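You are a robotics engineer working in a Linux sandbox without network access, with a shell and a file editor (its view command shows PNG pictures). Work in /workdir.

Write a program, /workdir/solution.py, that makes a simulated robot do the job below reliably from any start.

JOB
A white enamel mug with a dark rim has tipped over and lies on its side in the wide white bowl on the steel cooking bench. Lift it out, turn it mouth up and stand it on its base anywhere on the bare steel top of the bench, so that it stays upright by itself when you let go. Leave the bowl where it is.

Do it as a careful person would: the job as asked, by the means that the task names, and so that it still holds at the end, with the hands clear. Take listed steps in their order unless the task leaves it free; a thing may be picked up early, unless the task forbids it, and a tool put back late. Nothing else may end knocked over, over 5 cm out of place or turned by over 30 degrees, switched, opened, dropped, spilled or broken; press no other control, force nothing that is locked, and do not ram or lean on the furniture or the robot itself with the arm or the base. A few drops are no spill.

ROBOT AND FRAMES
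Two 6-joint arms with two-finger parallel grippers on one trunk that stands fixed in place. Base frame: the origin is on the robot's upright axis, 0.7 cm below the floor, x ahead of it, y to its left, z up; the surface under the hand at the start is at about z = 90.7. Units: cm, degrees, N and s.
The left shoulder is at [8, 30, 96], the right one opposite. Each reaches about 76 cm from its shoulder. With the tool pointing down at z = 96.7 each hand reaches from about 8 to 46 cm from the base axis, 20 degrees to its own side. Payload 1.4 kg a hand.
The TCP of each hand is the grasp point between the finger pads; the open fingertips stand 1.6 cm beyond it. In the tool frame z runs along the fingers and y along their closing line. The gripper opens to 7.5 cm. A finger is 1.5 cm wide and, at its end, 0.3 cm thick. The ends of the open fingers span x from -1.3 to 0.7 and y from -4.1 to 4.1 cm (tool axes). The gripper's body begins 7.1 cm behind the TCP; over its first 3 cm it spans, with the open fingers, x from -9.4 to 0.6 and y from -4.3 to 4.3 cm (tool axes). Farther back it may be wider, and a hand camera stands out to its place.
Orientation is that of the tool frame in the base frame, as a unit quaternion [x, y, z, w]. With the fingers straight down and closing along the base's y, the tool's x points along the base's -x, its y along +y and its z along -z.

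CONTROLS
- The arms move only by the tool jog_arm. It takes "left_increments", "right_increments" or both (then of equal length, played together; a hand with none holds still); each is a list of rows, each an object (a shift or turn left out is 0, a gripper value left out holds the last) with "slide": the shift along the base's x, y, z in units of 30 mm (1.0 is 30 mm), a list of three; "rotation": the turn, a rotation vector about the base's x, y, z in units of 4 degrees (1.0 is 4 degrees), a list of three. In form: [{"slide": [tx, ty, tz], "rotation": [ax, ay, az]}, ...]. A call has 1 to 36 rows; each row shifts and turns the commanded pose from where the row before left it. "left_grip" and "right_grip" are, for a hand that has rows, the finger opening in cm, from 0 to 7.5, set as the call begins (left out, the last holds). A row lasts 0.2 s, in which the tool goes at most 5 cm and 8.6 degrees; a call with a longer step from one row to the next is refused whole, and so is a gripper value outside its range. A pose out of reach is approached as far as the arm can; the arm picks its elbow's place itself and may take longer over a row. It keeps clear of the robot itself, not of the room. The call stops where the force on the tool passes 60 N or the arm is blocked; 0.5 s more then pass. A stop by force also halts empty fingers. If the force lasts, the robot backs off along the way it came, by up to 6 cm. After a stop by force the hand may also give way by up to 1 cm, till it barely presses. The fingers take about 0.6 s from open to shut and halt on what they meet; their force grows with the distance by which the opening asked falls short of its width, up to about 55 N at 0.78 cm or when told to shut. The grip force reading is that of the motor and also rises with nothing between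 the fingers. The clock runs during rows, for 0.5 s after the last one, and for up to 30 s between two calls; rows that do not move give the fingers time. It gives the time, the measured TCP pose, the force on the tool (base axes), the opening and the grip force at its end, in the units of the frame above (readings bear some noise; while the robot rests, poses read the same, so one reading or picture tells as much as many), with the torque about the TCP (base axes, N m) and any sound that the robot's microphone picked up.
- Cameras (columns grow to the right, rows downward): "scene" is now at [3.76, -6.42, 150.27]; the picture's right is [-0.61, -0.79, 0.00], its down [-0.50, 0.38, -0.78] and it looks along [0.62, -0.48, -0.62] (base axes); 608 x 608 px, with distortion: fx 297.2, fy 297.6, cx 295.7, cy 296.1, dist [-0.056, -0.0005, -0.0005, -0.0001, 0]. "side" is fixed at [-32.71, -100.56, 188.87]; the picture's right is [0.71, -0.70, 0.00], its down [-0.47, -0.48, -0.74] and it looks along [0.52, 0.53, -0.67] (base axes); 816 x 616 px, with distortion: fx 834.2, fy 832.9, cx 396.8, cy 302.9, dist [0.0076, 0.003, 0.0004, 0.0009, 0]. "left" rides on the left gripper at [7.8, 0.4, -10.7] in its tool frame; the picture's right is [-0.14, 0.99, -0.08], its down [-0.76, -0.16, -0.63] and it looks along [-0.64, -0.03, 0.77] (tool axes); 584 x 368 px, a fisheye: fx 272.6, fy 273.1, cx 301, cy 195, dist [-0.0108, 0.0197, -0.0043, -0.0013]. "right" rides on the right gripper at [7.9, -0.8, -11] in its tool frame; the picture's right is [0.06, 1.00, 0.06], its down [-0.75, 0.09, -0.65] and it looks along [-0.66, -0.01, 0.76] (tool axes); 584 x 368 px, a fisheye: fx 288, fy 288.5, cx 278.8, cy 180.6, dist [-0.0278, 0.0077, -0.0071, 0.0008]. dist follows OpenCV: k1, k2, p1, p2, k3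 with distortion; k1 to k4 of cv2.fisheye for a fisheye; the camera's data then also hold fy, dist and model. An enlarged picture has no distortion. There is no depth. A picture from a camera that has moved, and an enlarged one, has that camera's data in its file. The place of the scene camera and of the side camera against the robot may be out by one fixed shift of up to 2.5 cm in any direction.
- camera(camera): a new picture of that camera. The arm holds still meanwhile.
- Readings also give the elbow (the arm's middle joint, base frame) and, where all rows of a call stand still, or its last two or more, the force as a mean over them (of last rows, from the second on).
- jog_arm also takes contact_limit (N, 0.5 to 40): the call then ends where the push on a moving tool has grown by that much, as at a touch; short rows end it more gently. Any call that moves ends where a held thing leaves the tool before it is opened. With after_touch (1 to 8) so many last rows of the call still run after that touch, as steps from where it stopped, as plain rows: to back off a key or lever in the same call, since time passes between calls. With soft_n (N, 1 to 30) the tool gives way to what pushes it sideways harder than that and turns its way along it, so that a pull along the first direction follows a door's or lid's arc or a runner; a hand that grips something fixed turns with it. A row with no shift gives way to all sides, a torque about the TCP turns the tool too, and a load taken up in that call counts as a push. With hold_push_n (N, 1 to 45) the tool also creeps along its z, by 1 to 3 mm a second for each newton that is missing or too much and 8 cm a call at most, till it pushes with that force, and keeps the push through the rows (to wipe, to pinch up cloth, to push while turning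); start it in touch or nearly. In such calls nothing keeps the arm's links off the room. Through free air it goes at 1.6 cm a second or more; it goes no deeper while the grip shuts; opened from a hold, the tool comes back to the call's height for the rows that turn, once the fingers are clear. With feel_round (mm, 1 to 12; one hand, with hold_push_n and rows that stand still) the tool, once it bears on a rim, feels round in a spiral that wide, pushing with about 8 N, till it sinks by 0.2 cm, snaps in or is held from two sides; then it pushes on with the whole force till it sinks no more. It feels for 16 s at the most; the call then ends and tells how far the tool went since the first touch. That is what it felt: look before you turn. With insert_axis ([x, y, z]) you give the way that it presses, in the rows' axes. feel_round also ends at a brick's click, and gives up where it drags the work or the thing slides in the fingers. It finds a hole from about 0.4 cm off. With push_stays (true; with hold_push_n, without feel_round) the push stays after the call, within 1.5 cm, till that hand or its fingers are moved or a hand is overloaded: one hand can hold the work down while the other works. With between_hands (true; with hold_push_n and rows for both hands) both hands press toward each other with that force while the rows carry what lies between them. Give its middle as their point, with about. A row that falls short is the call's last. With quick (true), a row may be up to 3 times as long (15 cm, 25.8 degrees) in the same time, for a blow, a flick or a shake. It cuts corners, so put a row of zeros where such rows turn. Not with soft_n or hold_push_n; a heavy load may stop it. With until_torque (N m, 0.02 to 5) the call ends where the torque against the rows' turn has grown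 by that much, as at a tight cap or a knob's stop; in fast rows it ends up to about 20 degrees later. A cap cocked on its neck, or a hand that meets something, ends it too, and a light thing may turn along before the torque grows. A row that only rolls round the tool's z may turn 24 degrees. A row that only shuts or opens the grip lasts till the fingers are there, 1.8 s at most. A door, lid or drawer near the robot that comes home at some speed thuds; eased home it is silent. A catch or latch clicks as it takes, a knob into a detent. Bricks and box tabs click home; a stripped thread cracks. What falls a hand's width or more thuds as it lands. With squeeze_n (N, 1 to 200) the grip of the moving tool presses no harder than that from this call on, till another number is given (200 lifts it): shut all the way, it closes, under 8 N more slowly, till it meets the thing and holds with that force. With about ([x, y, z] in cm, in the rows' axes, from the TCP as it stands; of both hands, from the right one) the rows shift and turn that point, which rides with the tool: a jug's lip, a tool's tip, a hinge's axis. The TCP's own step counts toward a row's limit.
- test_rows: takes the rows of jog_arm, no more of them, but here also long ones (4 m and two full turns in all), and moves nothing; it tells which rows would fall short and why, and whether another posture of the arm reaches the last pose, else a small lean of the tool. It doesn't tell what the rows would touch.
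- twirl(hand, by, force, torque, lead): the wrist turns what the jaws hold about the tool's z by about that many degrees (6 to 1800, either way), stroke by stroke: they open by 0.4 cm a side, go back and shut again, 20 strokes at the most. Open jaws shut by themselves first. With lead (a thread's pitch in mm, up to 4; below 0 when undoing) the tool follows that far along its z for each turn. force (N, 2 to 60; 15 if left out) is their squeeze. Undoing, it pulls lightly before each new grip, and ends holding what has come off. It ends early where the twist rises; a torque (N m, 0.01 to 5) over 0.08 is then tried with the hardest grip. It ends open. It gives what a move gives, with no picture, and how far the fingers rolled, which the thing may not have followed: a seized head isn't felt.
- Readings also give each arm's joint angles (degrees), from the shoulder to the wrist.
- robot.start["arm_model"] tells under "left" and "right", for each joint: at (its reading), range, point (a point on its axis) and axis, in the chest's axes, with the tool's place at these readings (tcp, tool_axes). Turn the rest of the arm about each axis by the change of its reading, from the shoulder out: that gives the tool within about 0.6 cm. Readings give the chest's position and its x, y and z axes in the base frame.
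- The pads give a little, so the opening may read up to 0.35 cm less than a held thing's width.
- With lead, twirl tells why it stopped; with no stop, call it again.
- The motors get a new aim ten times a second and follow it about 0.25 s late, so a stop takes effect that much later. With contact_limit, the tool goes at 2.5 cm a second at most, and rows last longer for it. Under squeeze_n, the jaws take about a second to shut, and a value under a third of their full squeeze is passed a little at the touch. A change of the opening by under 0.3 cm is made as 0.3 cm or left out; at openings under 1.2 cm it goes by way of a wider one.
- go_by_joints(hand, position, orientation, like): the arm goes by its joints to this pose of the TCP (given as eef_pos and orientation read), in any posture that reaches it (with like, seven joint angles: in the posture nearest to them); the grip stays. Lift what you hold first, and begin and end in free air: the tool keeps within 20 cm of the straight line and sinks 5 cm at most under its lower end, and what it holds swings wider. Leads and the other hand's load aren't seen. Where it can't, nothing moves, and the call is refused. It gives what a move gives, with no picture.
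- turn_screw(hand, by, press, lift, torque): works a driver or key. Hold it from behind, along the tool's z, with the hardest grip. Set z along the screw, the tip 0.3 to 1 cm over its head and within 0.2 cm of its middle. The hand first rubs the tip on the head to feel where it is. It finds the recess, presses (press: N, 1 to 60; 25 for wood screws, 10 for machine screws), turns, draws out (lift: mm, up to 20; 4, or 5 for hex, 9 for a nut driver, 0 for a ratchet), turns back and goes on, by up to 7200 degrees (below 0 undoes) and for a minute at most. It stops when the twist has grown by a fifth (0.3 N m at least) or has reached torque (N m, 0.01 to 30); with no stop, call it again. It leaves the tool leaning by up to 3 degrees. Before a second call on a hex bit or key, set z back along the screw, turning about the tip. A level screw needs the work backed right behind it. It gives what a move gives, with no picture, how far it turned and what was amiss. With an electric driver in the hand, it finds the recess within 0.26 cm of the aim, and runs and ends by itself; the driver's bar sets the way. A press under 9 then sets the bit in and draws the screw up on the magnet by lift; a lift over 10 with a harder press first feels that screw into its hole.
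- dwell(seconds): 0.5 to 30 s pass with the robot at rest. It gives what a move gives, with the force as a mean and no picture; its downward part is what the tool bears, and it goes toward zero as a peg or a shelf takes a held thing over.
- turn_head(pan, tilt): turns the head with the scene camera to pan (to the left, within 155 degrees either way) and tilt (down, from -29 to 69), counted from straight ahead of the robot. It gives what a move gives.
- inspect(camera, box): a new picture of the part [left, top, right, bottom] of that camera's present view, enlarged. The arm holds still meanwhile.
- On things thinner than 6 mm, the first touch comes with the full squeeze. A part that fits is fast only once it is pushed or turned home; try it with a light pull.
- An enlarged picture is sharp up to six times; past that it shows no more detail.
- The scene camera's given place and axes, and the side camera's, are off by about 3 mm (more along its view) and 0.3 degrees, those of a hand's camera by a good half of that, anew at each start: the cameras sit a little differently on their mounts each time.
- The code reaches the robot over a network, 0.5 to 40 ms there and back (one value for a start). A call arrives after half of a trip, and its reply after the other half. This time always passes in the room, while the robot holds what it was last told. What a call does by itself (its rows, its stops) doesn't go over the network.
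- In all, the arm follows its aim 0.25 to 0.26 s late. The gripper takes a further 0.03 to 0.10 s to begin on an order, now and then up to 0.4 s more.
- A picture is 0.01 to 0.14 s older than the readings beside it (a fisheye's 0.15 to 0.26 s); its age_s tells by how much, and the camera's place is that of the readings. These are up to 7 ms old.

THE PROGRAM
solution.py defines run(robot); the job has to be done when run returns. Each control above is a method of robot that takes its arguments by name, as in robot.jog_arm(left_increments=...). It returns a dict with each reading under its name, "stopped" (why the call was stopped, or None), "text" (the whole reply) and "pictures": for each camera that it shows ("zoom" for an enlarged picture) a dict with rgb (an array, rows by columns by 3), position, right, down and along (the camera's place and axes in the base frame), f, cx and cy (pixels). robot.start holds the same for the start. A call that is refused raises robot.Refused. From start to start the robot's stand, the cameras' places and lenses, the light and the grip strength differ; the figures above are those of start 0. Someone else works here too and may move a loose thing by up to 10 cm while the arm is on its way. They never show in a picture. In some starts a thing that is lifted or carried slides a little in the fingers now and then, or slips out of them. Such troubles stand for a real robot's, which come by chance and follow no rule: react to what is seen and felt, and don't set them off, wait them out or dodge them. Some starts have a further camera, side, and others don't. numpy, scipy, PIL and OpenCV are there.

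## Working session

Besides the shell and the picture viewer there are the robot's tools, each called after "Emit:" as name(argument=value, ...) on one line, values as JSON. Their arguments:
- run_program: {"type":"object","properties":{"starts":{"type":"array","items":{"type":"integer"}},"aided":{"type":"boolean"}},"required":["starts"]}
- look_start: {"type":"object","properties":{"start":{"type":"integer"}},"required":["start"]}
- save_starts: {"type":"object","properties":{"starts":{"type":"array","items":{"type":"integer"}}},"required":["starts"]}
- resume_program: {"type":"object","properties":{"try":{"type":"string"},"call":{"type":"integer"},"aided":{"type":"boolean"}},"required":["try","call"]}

Start 0 reads:
time_s: 0.0
left_eef_pos: [39.68, 29.8, 88.46]
left_orientation: [0.004, 1.0, -0.003, 0.001]
left_wrist_force: [-0.2, -0.5, -0.4]
left_ft_torque: [0.0, -0.04, 0.02]
left_finger_gap: 7.51
left_gripper_force: 0.0
left_joint angles: [0.2, 26.7, 0.0, 93.4, 59.8, 89.6, -0.3]
left_elbow: [19.9, 29.91, 119.61]
right_eef_pos: [15.89, -53.64, 98.37]
right_orientation: [0.003, 1.0, -0.003, 0.002]
right_wrist_force: [0.2, 0.2, 0.1]
right_ft_torque: [-0.01, -0.03, 0.0]
right_finger_gap: 7.51
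right_gripper_force: 0.0
right_joint angles: [-58.9, 0.5, 0.0, 103.2, 75.8, 90.0, -58.7]
right_elbow: [7.2, -31.91, 122.4]
chest position: [0.01, -0.0, 96.01]
chest axes: [[1.0, 0.0, 0.0], [0.0, 1.0, 0.0], [0.0, 0.0, 1.0]]
head pan, tilt: [-37.5, 38.6]
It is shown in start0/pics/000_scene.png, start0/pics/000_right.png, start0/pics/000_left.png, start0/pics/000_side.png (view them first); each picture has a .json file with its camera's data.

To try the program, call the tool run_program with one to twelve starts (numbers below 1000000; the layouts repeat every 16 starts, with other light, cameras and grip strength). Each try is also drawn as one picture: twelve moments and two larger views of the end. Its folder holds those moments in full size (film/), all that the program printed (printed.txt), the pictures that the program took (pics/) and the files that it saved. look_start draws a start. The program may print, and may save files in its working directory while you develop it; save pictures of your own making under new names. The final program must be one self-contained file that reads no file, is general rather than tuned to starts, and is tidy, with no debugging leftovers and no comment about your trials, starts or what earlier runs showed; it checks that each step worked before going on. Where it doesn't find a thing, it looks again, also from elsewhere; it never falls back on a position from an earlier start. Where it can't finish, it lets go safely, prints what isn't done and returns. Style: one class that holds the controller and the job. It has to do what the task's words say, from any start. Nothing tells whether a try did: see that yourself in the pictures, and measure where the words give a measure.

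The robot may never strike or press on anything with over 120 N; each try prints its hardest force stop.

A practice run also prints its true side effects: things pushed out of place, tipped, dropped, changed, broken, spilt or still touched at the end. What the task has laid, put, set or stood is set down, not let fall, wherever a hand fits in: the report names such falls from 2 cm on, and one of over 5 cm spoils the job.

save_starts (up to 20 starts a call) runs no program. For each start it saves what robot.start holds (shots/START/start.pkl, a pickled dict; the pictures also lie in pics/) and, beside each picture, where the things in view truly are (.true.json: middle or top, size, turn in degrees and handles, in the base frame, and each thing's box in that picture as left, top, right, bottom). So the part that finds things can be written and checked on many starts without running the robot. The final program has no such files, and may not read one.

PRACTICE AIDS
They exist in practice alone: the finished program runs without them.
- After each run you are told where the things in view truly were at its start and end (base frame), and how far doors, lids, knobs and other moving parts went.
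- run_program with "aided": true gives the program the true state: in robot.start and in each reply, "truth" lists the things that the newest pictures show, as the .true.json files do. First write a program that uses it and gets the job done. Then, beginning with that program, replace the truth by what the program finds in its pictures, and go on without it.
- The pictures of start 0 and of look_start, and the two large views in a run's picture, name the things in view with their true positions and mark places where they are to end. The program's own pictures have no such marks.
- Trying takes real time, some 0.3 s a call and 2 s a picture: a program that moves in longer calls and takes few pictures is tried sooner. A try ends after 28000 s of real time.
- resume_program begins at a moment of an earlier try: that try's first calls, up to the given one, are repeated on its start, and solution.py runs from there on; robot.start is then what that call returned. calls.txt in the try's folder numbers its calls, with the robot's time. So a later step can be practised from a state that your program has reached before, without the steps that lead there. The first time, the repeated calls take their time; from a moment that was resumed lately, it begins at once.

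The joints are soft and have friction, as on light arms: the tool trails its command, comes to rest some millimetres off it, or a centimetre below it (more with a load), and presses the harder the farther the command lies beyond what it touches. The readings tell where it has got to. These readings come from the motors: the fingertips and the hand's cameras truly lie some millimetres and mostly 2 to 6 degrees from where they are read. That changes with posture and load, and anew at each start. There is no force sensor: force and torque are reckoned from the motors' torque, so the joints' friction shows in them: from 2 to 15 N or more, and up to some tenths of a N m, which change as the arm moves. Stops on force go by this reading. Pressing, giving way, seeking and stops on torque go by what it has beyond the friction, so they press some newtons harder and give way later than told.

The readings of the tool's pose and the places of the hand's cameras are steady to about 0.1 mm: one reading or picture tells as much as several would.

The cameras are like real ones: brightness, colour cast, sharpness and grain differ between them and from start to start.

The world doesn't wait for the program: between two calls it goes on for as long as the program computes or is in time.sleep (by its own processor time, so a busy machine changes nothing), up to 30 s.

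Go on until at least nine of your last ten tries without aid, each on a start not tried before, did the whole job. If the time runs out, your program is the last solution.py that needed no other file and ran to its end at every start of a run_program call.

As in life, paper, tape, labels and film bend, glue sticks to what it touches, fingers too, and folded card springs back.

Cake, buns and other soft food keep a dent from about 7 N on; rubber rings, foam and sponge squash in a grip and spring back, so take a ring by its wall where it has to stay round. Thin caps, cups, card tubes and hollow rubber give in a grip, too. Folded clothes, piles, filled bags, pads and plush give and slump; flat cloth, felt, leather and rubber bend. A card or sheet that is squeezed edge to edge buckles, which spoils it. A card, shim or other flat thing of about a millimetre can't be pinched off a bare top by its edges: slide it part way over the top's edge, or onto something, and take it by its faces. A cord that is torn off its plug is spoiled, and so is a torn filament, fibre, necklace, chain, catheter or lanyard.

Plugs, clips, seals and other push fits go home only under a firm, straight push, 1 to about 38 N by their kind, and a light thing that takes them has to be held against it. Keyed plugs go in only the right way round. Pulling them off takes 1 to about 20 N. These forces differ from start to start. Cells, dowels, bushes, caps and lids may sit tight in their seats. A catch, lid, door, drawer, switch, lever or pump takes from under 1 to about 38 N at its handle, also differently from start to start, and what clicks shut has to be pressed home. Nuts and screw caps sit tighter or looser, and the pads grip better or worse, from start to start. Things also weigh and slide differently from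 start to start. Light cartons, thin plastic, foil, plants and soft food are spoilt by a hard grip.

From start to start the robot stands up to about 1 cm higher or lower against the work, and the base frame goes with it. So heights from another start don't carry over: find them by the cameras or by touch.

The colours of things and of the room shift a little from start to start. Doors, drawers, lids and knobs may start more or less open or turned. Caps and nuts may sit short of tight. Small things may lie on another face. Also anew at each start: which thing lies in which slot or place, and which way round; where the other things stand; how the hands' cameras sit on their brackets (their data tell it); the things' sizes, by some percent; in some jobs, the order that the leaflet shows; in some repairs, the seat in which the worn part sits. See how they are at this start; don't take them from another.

```bash
cd /workdir && ls -laR . | head -50 && cat start0/pics/*.json; nproc; free -g; python3 -c "import cv2,scipy,numpy;print(cv2.__version__,scipy.__version__,numpy.__version__)"; pip list 2>/dev/null
```

```text
.:
total 16
drwxr-xr-x  4 agent agent 4096 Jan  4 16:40 .
drwxr-xr-x 22 root  root  4096 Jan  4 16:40 ..
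drwxr-xr-x  2 agent agent 4096 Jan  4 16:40 pics
drwxr-xr-x  3 agent agent 4096 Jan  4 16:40 start0

./pics:
total 8
drwxr-xr-x 2 agent agent 4096 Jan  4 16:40 .
drwxr-xr-x 4 agent agent 4096 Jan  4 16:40 ..

./start0:
total 12
drwxr-xr-x 3 agent agent 4096 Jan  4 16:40 .
drwxr-xr-x 4 agent agent 4096 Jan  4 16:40 ..
drwxr-xr-x 2 agent agent 4096 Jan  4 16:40 pics

./start0/pics:
total 1748
drwxr-xr-x 2 agent agent   4096 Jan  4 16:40 .
drwxr-xr-x 3 agent agent   4096 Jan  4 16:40 ..
-rw-r--r-- 1 agent agent    274 Jan  1  1970 000_left.json
-rw-r--r-- 1 agent agent 281191 Jan  1  1970 000_left.png
-rw-r--r-- 1 agent agent    274 Jan  1  1970 000_right.json
-rw-r--r-- 1 agent agent 264418 Jan  1  1970 000_right.png
-rw-r--r-- 1 agent agent    276 Jan  1  1970 000_scene.json
-rw-r--r-- 1 agent agent 495070 Jan  1  1970 000_scene.png
-rw-r--r-- 1 agent agent    275 Jan  1  1970 000_side.json
-rw-r--r-- 1 agent agent 719656 Jan  1  1970 000_side.png
{"position": [31.89, 30.34, 99.21], "right": [0.1468, 0.9867, 0.0691], "down": [0.7546, -0.1568, 0.6372], "along": [0.6396, -0.0413, -0.7677], "f": 272.6, "cx": 301.0, "cy": 195.0, "fy": 273.1, "dist": [-0.0108, 0.0197, -0.0043, -0.0013], "model": "fisheye", "age_s": 0.226}{"position": [7.92, -54.4, 109.14], "right": [-0.0598, 0.9958, -0.0694], "down": [0.7488, 0.0908, 0.6565], "along": [0.6601, -0.0127, -0.7511], "f": 288.0, "cx": 278.8, "cy": 180.6, "fy": 288.5, "dist": [-0.0278, 0.0077, -0.0071, 0.0008], "model": "fisheye", "age_s": 0.238}{"position": [3.76, -6.42, 150.27], "right": [-0.6086, -0.7935, 0.0], "down": [-0.4953, 0.3799, -0.7812], "along": [0.6199, -0.4755, -0.6242], "f": 297.2, "cx": 295.7, "cy": 296.1, "fy": 297.6, "dist": [-0.056, -0.0005, -0.0005, -0.0001, 0], "model": "radial", "age_s": 0.015}{"position": [-32.71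, -100.56, 188.87], "right": [0.7133, -0.7008, 0.0], "down": [-0.4709, -0.4793, -0.7407], "along": [0.5191, 0.5283, -0.6719], "f": 834.2, "cx": 396.8, "cy": 302.9, "fy": 832.9, "dist": [0.0076, 0.003, 0.0004, 0.0009, 0], "model": "radial", "age_s": 0.111}2
               total        used        free      shared  buff/cache   available
Mem:               3           0           3           0           0           3
Swap:              0           0           0
4.12.0 1.16.1 2.3.5
```

View /workdir/start0/pics/000_scene.png

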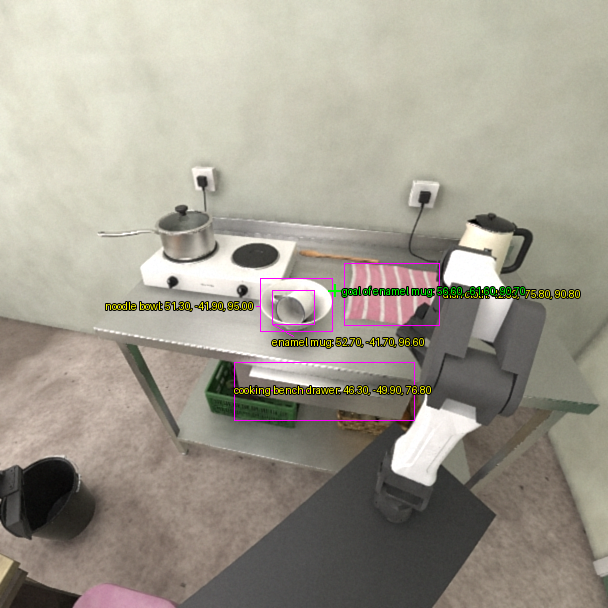

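View /workdir/start0/pics/000_right.png

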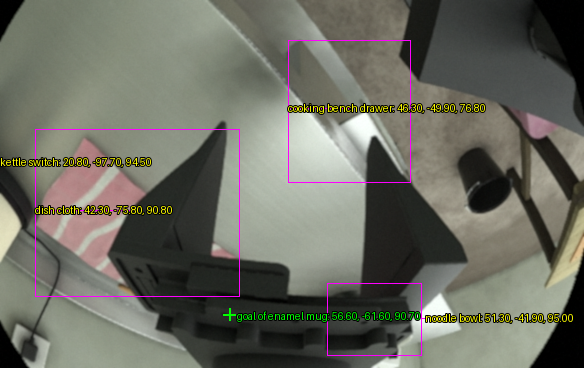

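View /workdir/start0/pics/000_left.png

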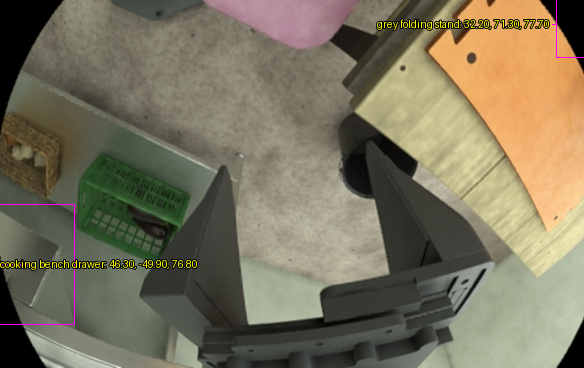

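View /workdir/start0/pics/000_side.png

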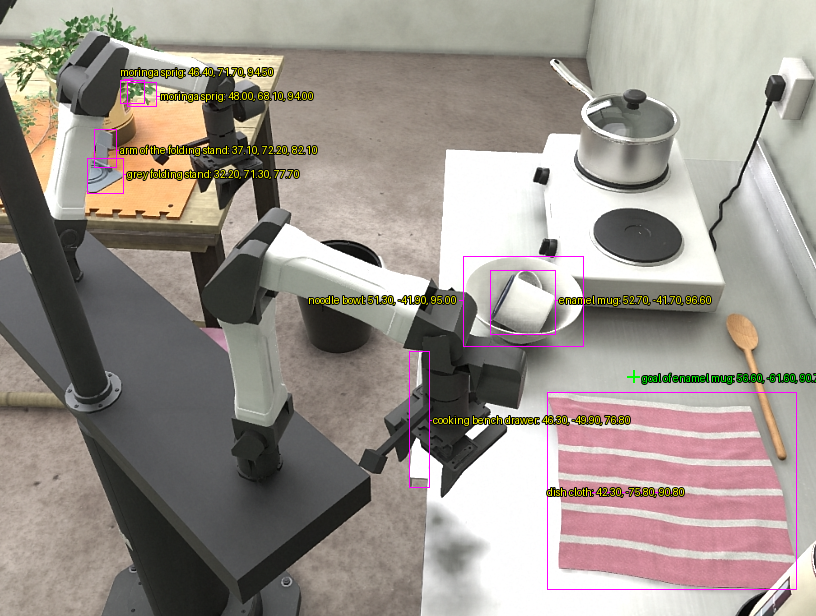

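Emit:
save_starts(starts=[0,1,2,3,4,5,6,7,8,9,10,11,12,13,14,15])

```text
shots/0: start.pkl, pics/000_scene.true.json, pics/000_right.true.json, pics/000_left.true.json, pics/000_side.true.json
shots/1: start.pkl, pics/000_scene.true.json, pics/000_right.true.json, pics/000_left.true.json, pics/000_side.true.json
shots/2: start.pkl, pics/000_scene.true.json, pics/000_right.true.json, pics/000_left.true.json, pics/000_side.true.json
shots/3: start.pkl, pics/000_scene.true.json, pics/000_right.true.json, pics/000_left.true.json, pics/000_side.true.json
shots/4: start.pkl, pics/000_scene.true.json, pics/000_right.true.json, pics/000_left.true.json, pics/000_side.true.json
shots/5: start.pkl, pics/000_scene.true.json, pics/000_right.true.json, pics/000_left.true.json, pics/000_side.true.json
shots/6: start.pkl, pics/000_scene.true.json, pics/000_right.true.json, pics/000_left.true.json, pics/000_side.true.json
shots/7: start.pkl, pics/000_scene.true.json, pics/000_right.true.json, pics/000_left.true.json, pics/000_side.true.json
shots/8: start.pkl, pics/000_scene.true.json, pics/000_right.true.json, pics/000_left.true.json, pics/000_side.true.json
shots/9: start.pkl, pics/000_scene.true.json, pics/000_right.true.json, pics/000_left.true.json, pics/000_side.true.json
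shots/10: start.pkl, pics/000_scene.true.json, pics/000_right.true.json, pics/000_left.true.json, pics/000_side.true.json
shots/11: start.pkl, pics/000_scene.true.json, pics/000_right.true.json, pics/000_left.true.json, pics/000_side.true.json
shots/12: start.pkl, pics/000_scene.true.json, pics/000_right.true.json, pics/000_left.true.json, pics/000_side.true.json
shots/13: start.pkl, pics/000_scene.true.json, pics/000_right.true.json, pics/000_left.true.json, pics/000_side.true.json
start 14: the simulator could not run this start; take another
shots/15: start.pkl, pics/000_scene.true.json, pics/000_right.true.json, pics/000_left.true.json, pics/000_side.true.json
```

```bash
cd /workdir && ls shots/0 shots/0/pics; cat shots/0/pics/000_scene.true.json; echo; python3 -c "
import pickle
s=pickle.load(open('shots/0/start.pkl','rb'))
for k,v in s.items():
    if k=='pictures':
        for c,p in v.items(): print(c,{a:(b if a!='rgb' else b.shape) for a,b in p.items()})
    else: print(k,repr(v))
"
```

```text
shots/0:
pics
start.pkl

shots/0/pics:
000_left.json
000_left.png
000_left.true.json
000_right.json
000_right.png
000_right.true.json
000_scene.json
000_scene.png
000_scene.true.json
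000_side.json
000_side.png
000_side.true.json
{"time_s": 0.0, "things": [{"name": "enamel mug", "centre": [52.7, -41.7, 96.6], "size": [11.3, 8.3, 7.7], "yaw": 21.0, "tilt": 73, "foot_top_z": [90.5, 102.6], "handles": [[57.3, -38.8, 97.8]], "box": [272, 290, 314, 324]}, {"name": "cooking bench top", "top": [56.6, -61.6, 90.7], "size": [129.0, 62.6], "yaw": -139.0}, {"name": "dish cloth", "centre": [42.3, -75.8, 90.8], "corners": [[63.4, -77.0, 90.8], [44.0, -53.7, 90.8], [21.1, -73.4, 90.9], [40.6, -96.8, 90.8]], "top_z": 91.3, "own_corners": [[44.0, -53.7, 90.8], [21.1, -73.4, 90.9], [40.6, -96.8, 90.8], [63.4, -77.0, 90.8]], "lies_open": 1.0, "box": [344, 263, 439, 325]}, {"name": "cooking bench drawer", "centre": [46.3, -49.9, 76.8], "handles": [[33.8, -35.7, 84.1]], "moves": "slides", "axis": [-0.66, 0.75, 0.0], "now": 0.0, "shut_open": [0.0, 49.5], "box": [234, 362, 414, 420]}, {"name": "noodle bowl", "centre": [51.3, -41.9, 95.0], "size": [19.0, 18.7, 8.5], "yaw": -64.0, "tilt": 0, "foot_top_z": [90.7, 99.2], "box": [260, 278, 332, 331]}, {"name": "moringa sprig", "centre": [48.0, 68.1, 94.0], "size": [5.5, 7.0, 4.3], "yaw": -48.0, "tilt": 1, "foot_top_z": [91.8, 96.3]}, {"name": "moringa sprig", "centre": [46.4, 71.7, 94.5], "size": [7.4, 4.8, 5.6], "yaw": -48.0, "tilt": 1, "foot_top_z": [91.6, 97.4]}, {"name": "arm of the folding stand", "centre": [37.1, 72.2, 82.1], "moves": "turns", "axis": [-0.17, 0.98, 0.0], "pivot": [35.8, 72.0, 78.2], "now": 108.6, "shut_open": [0.0, 130.0]}, {"name": "grey folding stand", "centre": [32.2, 71.3, 77.7], "size": [13.4, 9.8, 2.0], "yaw": -80.0, "tilt": 0, "foot_top_z": [76.7, 78.7]}, {"name": "kettle switch", "centre": [20.8, -97.7, 94.5], "handles": [[20.4, -97.6, 94.9]], "moves": "turns", "axis": [-0.32, -0.95, 0.0], "pivot":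 [24.5, -99.0, 94.5], "now": 0.0, "shut_open": [0.0, 14.0]}]}
stopped None
text 'time_s: 0.0\nleft_eef_pos: [39.68, 29.8, 88.46]\nleft_orientation: [0.004, 1.0, -0.003, 0.001]\nleft_wrist_force: [-0.2, -0.5, -0.4]\nleft_ft_torque: [0.0, -0.04, 0.02]\nleft_finger_gap: 7.51\nleft_gripper_force: 0.0\nleft_joint angles: [0.2, 26.7, 0.0, 93.4, 59.8, 89.6, -0.3]\nleft_elbow: [19.9, 29.91, 119.61]\nright_eef_pos: [15.89, -53.64, 98.37]\nright_orientation: [0.003, 1.0, -0.003, 0.002]\nright_wrist_force: [0.2, 0.2, 0.1]\nright_ft_torque: [-0.01, -0.03, 0.0]\nright_finger_gap: 7.51\nright_gripper_force: 0.0\nright_joint angles: [-58.9, 0.5, 0.0, 103.2, 75.8, 90.0, -58.7]\nright_elbow: [7.2, -31.91, 122.4]\nchest position: [0.01, -0.0, 96.01]\nchest axes: [[1.0, 0.0, 0.0], [0.0, 1.0, 0.0], [0.0, 0.0, 1.0]]\nhead pan, tilt: [-37.5, 38.6]'
time_s 0.0
left_eef_pos [39.68, 29.8, 88.46]
left_orientation [0.004, 1.0, -0.003, 0.001]
left_wrist_force [-0.2, -0.5, -0.4]
left_ft_torque [0.0, -0.04, 0.02]
left_finger_gap 7.51
left_gripper_force 0.0
left_joint angles [0.2, 26.7, 0.0, 93.4, 59.8, 89.6, -0.3]
left_elbow [19.9, 29.91, 119.61]
right_eef_pos [15.89, -53.64, 98.37]
right_orientation [0.003, 1.0, -0.003, 0.002]
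right_wrist_force [0.2, 0.2, 0.1]
right_ft_torque [-0.01, -0.03, 0.0]
right_finger_gap 7.51
right_gripper_force 0.0
right_joint angles [-58.9, 0.5, 0.0, 103.2, 75.8, 90.0, -58.7]
right_elbow [7.2, -31.91, 122.4]
chest position [0.01, -0.0, 96.01]
chest axes [[1.0, 0.0, 0.0], [0.0, 1.0, 0.0], [0.0, 0.0, 1.0]]
head pan, tilt [-37.5, 38.6]
scene {'position': array([  3.76,  -6.42, 150.27]), 'right': array([-0.6086, -0.7935,  0.    ]), 'down': array([-0.4953,  0.3799, -0.7812]), 'along': array([ 0.6199, -0.4755, -0.6242]), 'f': 297.2, 'cx': 295.7, 'cy': 296.1, 'fy': 297.6, 'dist': array([-0.056 , -0.0005, -0.0005, -0.0001,  0.    ]), 'model': 'radial', 'age_s': 0.015, 'rgb': (608, 608, 3)}
right {'position': array([  7.92, -54.4 , 109.14]), 'right': array([-0.0598,  0.9958, -0.0694]), 'down': array([0.7488, 0.0908, 0.6565]), 'along': array([ 0.6601, -0.0127, -0.7511]), 'f': 288.0, 'cx': 278.8, 'cy': 180.6, 'fy': 288.5, 'dist': array([-0.0278,  0.0077, -0.0071,  0.0008]), 'model': 'fisheye', 'age_s': 0.238, 'rgb': (368, 584, 3)}
left {'position': array([31.89, 30.34, 99.21]), 'right': array([0.1468, 0.9867, 0.0691]), 'down': array([ 0.7546, -0.1568,  0.6372]), 'along': array([ 0.6396, -0.0413, -0.7677]), 'f': 272.6, 'cx': 301.0, 'cy': 195.0, 'fy': 273.1, 'dist': array([-0.0108,  0.0197, -0.0043, -0.0013]), 'model': 'fisheye', 'age_s': 0.226, 'rgb': (368, 584, 3)}
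side {'position': array([ -32.71, -100.56,  188.87]), 'right': array([ 0.7133, -0.7008,  0.    ]), 'down': array([-0.4709, -0.4793, -0.7407]), 'along': array([ 0.5191,  0.5283, -0.6719]), 'f': 834.2, 'cx': 396.8, 'cy': 302.9, 'fy': 832.9, 'dist': array([0.0076, 0.003 , 0.0004, 0.0009, 0.    ]), 'model': 'radial', 'age_s': 0.111, 'rgb': (616, 816, 3)}
arm_model {'left': {'at': [0.2, 26.7, 0.0, 93.4, 59.82, 89.62, -0.3], 'range': [[-148.0, 173.0], [-88.0, 118.0], [0.0, 0.0], [2.0, 175.0], [-88.0, 88.0], [2.0, 178.0], [-118.0, 118.0]], 'point': [[6.0, 30.0, -4.09], [8.0, 29.99, 0.0], [8.0, 29.99, 0.0], [19.86, 29.95, 23.58], [44.07, 29.86, 16.48], [48.03, 29.85, 9.09], [44.08, 29.84, 5.55]], 'axis': [[0.0, 0.0, -1.0], [0.0035, 1.0, 0.0], [0.0, 0.0, 0.0], [0.0035, 1.0, 0.0], [0.0035, 1.0, 0.0], [1.0, -0.0035, 0.0012], [-0.0012, 0.0067, 1.0]], 'slides': [False, False, False, False, False, False, False], 'tcp': [39.7, 29.79, -7.55], 'tool_axes': [[-1.0, 0.0088, -0.0012], [0.0088, 0.9999, -0.0067], [0.0012, -0.0067, -1.0]]}, 'right': {'at': [-58.93, 0.53, 0.0, 103.19, 75.85, 89.96, -58.66], 'range': [[-148.0, 173.0], [-88.0, 118.0], [0.0, 0.0], [2.0, 175.0], [-88.0, 88.0], [2.0, 178.0], [-118.0, 118.0]], 'point': [[6.0, -30.0, -4.09], [7.03, -31.71, 0.0], [7.03, -31.71, 0.0], [7.16, -31.92, 26.4], [20.18, -53.53, 26.41], [22.24, -56.96, 19.04], [20.22, -53.6, 15.49]], 'axis': [[0.0, 0.0, 1.0], [0.8566, 0.5161, 0.0], [0.0, 0.0, 0.0], [0.8566, 0.5161, 0.0], [0.8566, 0.5161, 0.0], [-0.516, 0.8565, -0.0074], [0.0045, -0.006, -1.0]], 'slides': [False, False, False, False, False, False, False], 'tcp': [15.88, -53.65, 2.37], 'tool_axes': [[-1.0, 0.0047, -0.0045], [0.0047, 1.0, -0.006], [0.0045, -0.006, -1.0]]}}
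```

```bash
cd /workdir && python3 -c "
import pickle,json,glob
for i in range(16):
    try: s=pickle.load(open(f'shots/{i}/start.pkl','rb'))
    except: continue
    print(i,list(s['pictures']),s['left_eef_pos'],s['right_eef_pos'],[v for k,v in s.items() if 'head' in k or k=='chest position'])
    t=json.load(open(f'shots/{i}/pics/000_scene.true.json'))
    for o in (t if isinstance(t,list) else t['things']):
        if 'mug' in o['name'] or 'bowl' in o['name']: print('   ',o)
"
```

```text
0 ['scene', 'right', 'left', 'side'] [39.68, 29.8, 88.46] [15.89, -53.64, 98.37] [[0.01, -0.0, 96.01], [-37.5, 38.6]]
    {'name': 'enamel mug', 'centre': [52.7, -41.7, 96.6], 'size': [11.3, 8.3, 7.7], 'yaw': 21.0, 'tilt': 73, 'foot_top_z': [90.5, 102.6], 'handles': [[57.3, -38.8, 97.8]], 'box': [272, 290, 314, 324]}
    {'name': 'noodle bowl', 'centre': [51.3, -41.9, 95.0], 'size': [19.0, 18.7, 8.5], 'yaw': -64.0, 'tilt': 0, 'foot_top_z': [90.7, 99.2], 'box': [260, 278, 332, 331]}
1 ['scene', 'right', 'left', 'side'] [39.84, 30.11, 88.51] [39.69, -30.23, 88.43] [[-0.01, -0.01, 96.01], [14.6, 50.6]]
    {'name': 'enamel mug', 'centre': [64.7, 18.4, 95.6], 'size': [11.3, 8.2, 7.6], 'yaw': 110.0, 'tilt': 73, 'foot_top_z': [90.4, 100.9], 'handles': [[61.9, 23.2, 96.1]], 'box': [269, 223, 314, 259]}
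    {'name': 'noodle bowl', 'centre': [65.0, 17.0, 94.3], 'size': [19.0, 18.7, 8.5], 'yaw': 20.0, 'tilt': 0, 'foot_top_z': [90.0, 98.5], 'box': [259, 213, 333, 267]}
2 ['scene', 'right', 'left', 'side'] [39.74, 30.36, 88.49] [39.74, -29.72, 88.45] [[0.0, -0.01, 95.99], [6.2, 36.5]]
    {'name': 'enamel mug', 'centre': [61.6, 8.8, 95.9], 'size': [10.9, 8.0, 7.4], 'yaw': 107.0, 'tilt': 86, 'foot_top_z': [91.4, 100.3], 'handles': [[59.2, 13.6, 96.2]], 'box': [264, 304, 313, 345]}
    {'name': 'noodle bowl', 'centre': [61.7, 7.4, 94.7], 'size': [19.0, 18.7, 8.5], 'yaw': 15.0, 'tilt': 0, 'foot_top_z': [90.4, 98.9], 'box': [251, 291, 334, 352]}
3 ['scene', 'right', 'left', 'side'] [39.33, 29.75, 89.45] [39.73, -30.09, 88.31] [[-0.01, -0.01, 96.0], [5.2, 39.8]]
    {'name': 'enamel mug', 'centre': [71.6, 9.1, 96.8], 'size': [11.8, 8.6, 8.0], 'yaw': 74.0, 'tilt': 70, 'foot_top_z': [90.5, 103.1], 'handles': [[72.1, 14.7, 98.1]], 'box': [284, 270, 331, 305]}
    {'name': 'noodle bowl', 'centre': [70.9, 7.7, 94.9], 'size': [19.0, 18.7, 8.5], 'yaw': -5.0, 'tilt': 0, 'foot_top_z': [90.7, 99.2], 'box': [275, 261, 348, 314]}
4 ['scene', 'right', 'left', 'side'] [39.71, 30.27, 88.57] [39.76, -30.27, 88.46] [[0.02, 0.0, 96.0], [15.2, 50.0]]
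    {'name': 'enamel mug', 'centre': [62.5, 18.0, 95.2], 'size': [11.6, 8.5, 7.9], 'yaw': 94.0, 'tilt': 74, 'foot_top_z': [89.1, 101.3], 'handles': [[61.1, 23.3, 96.5]], 'box': [277, 232, 331, 277]}
    {'name': 'noodle bowl', 'centre': [62.3, 16.5, 93.4], 'size': [19.0, 18.7, 8.5], 'yaw': 7.0, 'tilt': 0, 'foot_top_z': [89.1, 97.6], 'box': [267, 221, 356, 286]}
5 ['scene', 'right', 'left', 'side'] [15.78, 53.68, 98.11] [39.66, -30.01, 88.43] [[-0.0, -0.01, 95.99], [60.5, 47.1]]
    {'name': 'enamel mug', 'centre': [35.8, 56.4, 97.1], 'size': [12.0, 8.7, 8.1], 'yaw': 158.0, 'tilt': 68, 'foot_top_z': [90.7, 103.5], 'handles': [[30.2, 57.6, 98.4]], 'box': [318, 265, 365, 300]}
    {'name': 'noodle bowl', 'centre': [37.3, 55.6, 95.1], 'size': [19.0, 18.7, 8.5], 'yaw': 66.0, 'tilt': 0, 'foot_top_z': [90.8, 99.3], 'box': [310, 256, 381, 307]}
6 ['scene', 'right', 'left', 'side'] [39.56, 30.12, 88.78] [39.78, -29.95, 88.53] [[0.02, -0.0, 96.0], [-3.9, 50.3]]
    {'name': 'enamel mug', 'centre': [62.2, 10.0, 96.6], 'size': [11.7, 8.5, 8.0], 'yaw': 102.0, 'tilt': 71, 'foot_top_z': [90.8, 102.4], 'handles': [[60.0, 15.3, 97.4]], 'box': [217, 251, 267, 289]}
    {'name': 'noodle bowl', 'centre': [62.2, 8.5, 94.9], 'size': [19.0, 18.7, 8.5], 'yaw': 0.0, 'tilt': 0, 'foot_top_z': [90.7, 99.2], 'box': [206, 240, 284, 298]}
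7 ['scene', 'right', 'left', 'side'] [39.76, 30.34, 88.81] [39.62, -29.92, 88.64] [[0.01, 0.01, 96.0], [6.6, 32.2]]
    {'name': 'enamel mug', 'centre': [71.3, 11.6, 96.3], 'size': [11.0, 8.0, 7.5], 'yaw': 88.0, 'tilt': 82, 'foot_top_z': [91.6, 101.1], 'handles': [[70.5, 16.9, 96.7]], 'box': [282, 335, 322, 368]}
    {'name': 'noodle bowl', 'centre': [70.9, 10.2, 95.1], 'size': [19.0, 18.7, 8.5], 'yaw': -5.0, 'tilt': 0, 'foot_top_z': [90.8, 99.3], 'box': [272, 325, 341, 376]}
8 ['scene', 'right', 'left', 'side'] [39.72, 29.94, 88.5] [39.64, -30.29, 88.41] [[-0.0, 0.0, 95.97], [3.6, 48.1]]
    {'name': 'enamel mug', 'centre': [62.5, 14.4, 96.4], 'size': [11.2, 8.1, 7.6], 'yaw': 61.0, 'tilt': 73, 'foot_top_z': [90.3, 102.6], 'handles': [[64.2, 19.4, 97.9]], 'box': [248, 239, 299, 278]}
    {'name': 'noodle bowl', 'centre': [61.6, 13.3, 94.9], 'size': [19.0, 18.7, 8.5], 'yaw': -13.0, 'tilt': 0, 'foot_top_z': [90.6, 99.1], 'box': [232, 226, 317, 287]}
9 ['scene', 'right', 'left', 'side'] [39.58, 30.04, 88.49] [15.99, -54.04, 98.86] [[-0.0, -0.0, 96.0], [-18.2, 40.6]]
    {'name': 'enamel mug', 'centre': [50.6, -40.8, 96.9], 'size': [12.4, 9.0, 8.4], 'yaw': 35.0, 'tilt': 63, 'foot_top_z': [90.4, 103.3], 'handles': [[54.9, -36.5, 97.9]], 'box': [355, 296, 395, 328]}
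    {'name': 'noodle bowl', 'centre': [49.2, -41.8, 94.6], 'size': [19.0, 18.7, 8.5], 'yaw': -45.0, 'tilt': 0, 'foot_top_z': [90.4, 98.9], 'box': [350, 288, 413, 333]}
10 ['scene', 'right', 'left', 'side'] [8.62, 64.1, 98.73] [39.78, -30.2, 88.42] [[-0.0, -0.01, 96.0], [72.4, 35.5]]
    {'name': 'enamel mug', 'centre': [27.5, 61.0, 94.6], 'size': [11.1, 8.1, 7.5], 'yaw': 139.0, 'tilt': 74, 'foot_top_z': [89.4, 99.9], 'handles': [[22.9, 63.7, 95.2]], 'box': [341, 341, 382, 384]}
    {'name': 'noodle bowl', 'centre': [28.4, 59.8, 93.3], 'size': [19.0, 18.7, 8.5], 'yaw': 51.0, 'tilt': 0, 'foot_top_z': [89.1, 97.6], 'box': [334, 328, 406, 390]}
11 ['scene', 'right', 'left', 'side'] [39.71, 29.94, 88.51] [39.77, -30.33, 88.43] [[-0.0, 0.0, 96.02], [21.9, 43.7]]
    {'name': 'enamel mug', 'centre': [62.4, 18.1, 95.7], 'size': [12.8, 9.3, 8.6], 'yaw': 83.0, 'tilt': 63, 'foot_top_z': [89.1, 102.4], 'handles': [[62.1, 24.2, 96.8]], 'box': [325, 262, 372, 298]}
    {'name': 'noodle bowl', 'centre': [62.2, 16.6, 93.4], 'size': [19.0, 18.7, 8.5], 'yaw': 1.0, 'tilt': 0, 'foot_top_z': [89.1, 97.6], 'box': [318, 253, 387, 304]}
12 ['scene', 'right', 'left', 'side'] [39.29, 29.91, 88.95] [39.69, -30.3, 88.42] [[0.0, 0.0, 96.0], [9.1, 38.7]]
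    {'name': 'enamel mug', 'centre': [59.7, 13.2, 97.3], 'size': [12.4, 9.0, 8.4], 'yaw': 110.0, 'tilt': 66, 'foot_top_z': [91.1, 103.5], 'handles': [[56.7, 18.4, 98.2]], 'box': [263, 296, 319, 340]}
    {'name': 'noodle bowl', 'centre': [60.1, 11.7, 95.2], 'size': [19.0, 18.7, 8.5], 'yaw': 11.0, 'tilt': 0, 'foot_top_z': [91.0, 99.5], 'box': [255, 286, 336, 346]}
13 ['scene', 'right', 'left', 'side'] [39.8, 30.11, 88.47] [15.91, -53.63, 98.29] [[-0.01, -0.02, 96.0], [-46.9, 53.3]]
    {'name': 'enamel mug', 'centre': [51.8, -39.2, 95.5], 'size': [12.1, 8.8, 8.2], 'yaw': 35.0, 'tilt': 68, 'foot_top_z': [89.5, 101.5], 'handles': [[56.0, -35.0, 96.2]], 'box': [231, 227, 278, 265]}
    {'name': 'noodle bowl', 'centre': [50.5, -39.9, 93.5], 'size': [19.0, 18.7, 8.5], 'yaw': -45.0, 'tilt': 0, 'foot_top_z': [89.3, 97.8], 'box': [222, 217, 294, 271]}
15 ['scene', 'right', 'left', 'side'] [39.7, 29.74, 88.48] [39.63, -30.11, 88.41] [[-0.0, -0.01, 96.01], [15.9, 44.5]]
    {'name': 'enamel mug', 'centre': [62.4, 17.9, 97.1], 'size': [12.2, 8.8, 8.2], 'yaw': 98.0, 'tilt': 67, 'foot_top_z': [91.1, 103.1], 'handles': [[60.5, 23.5, 97.8]], 'box': [269, 260, 325, 305]}
    {'name': 'noodle bowl', 'centre': [62.4, 16.3, 95.1], 'size': [19.0, 18.7, 8.5], 'yaw': 10.0, 'tilt': 0, 'foot_top_z': [90.9, 99.4], 'box': [260, 250, 349, 314]}
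```

```bash
cd /workdir && mkdir -p tmp && cat > mont.py <<'E'
import pickle,json,cv2,numpy as np,sys
def mont(ims,n):
    h=max(i.shape[0] for i in ims);w=max(i.shape[1] for i in ims)
    R=(len(ims)+n-1)//n
    o=np.zeros((R*h,n*w,3),np.uint8)
    for k,i in enumerate(ims): o[k//n*h:k//n*h+i.shape[0],k%n*w:k%n*w+i.shape[1]]=i
    return o
if __name__=='__main__':
    ids=[i for i in range(16) if i!=14]
    S={i:pickle.load(open(f'shots/{i}/start.pkl','rb')) for i in ids}
    def lab(im,t):
        im=np.ascontiguousarray(im[...,::-1]);cv2.putText(im,str(t),(5,22),0,0.8,(0,0,255),2);return im
    cv2.imwrite('tmp/sceneA.png',mont([lab(S[i]['pictures']['scene']['rgb'],i) for i in ids[:9]],3))
    cv2.imwrite('tmp/sceneB.png',mont([lab(S[i]['pictures']['scene']['rgb'],i) for i in ids[9:]],3))
    cv2.imwrite('tmp/side.png',mont([lab(cv2.resize(S[i]['pictures']['side']['rgb'],None,fx=.6,fy=.6,interpolation=cv2.INTER_AREA),i) for i in ids],4))
    for cam in('scene','side'):
        L=[]
        for i in ids:
            t=json.load(open(f'shots/{i}/pics/000_{cam}.true.json'))['things']
            b=[o for o in t if o['name']=='noodle bowl'][0].get('box')
            if not b: continue
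            cx,cy=(b[0]+b[2])//2,(b[1]+b[3])//2;r=int((b[2]-b[0])*.65)
            im=cv2.getRectSubPix(S[i]['pictures'][cam]['rgb'],(2*r,2*r),(cx,cy))
            L.append(lab(cv2.resize(im,(400,400),interpolation=cv2.INTER_CUBIC),i))
        cv2.imwrite(f'tmp/crop_{cam}.png',mont(L,4))
E
python3 mont.py
```

```text
(no output)
```

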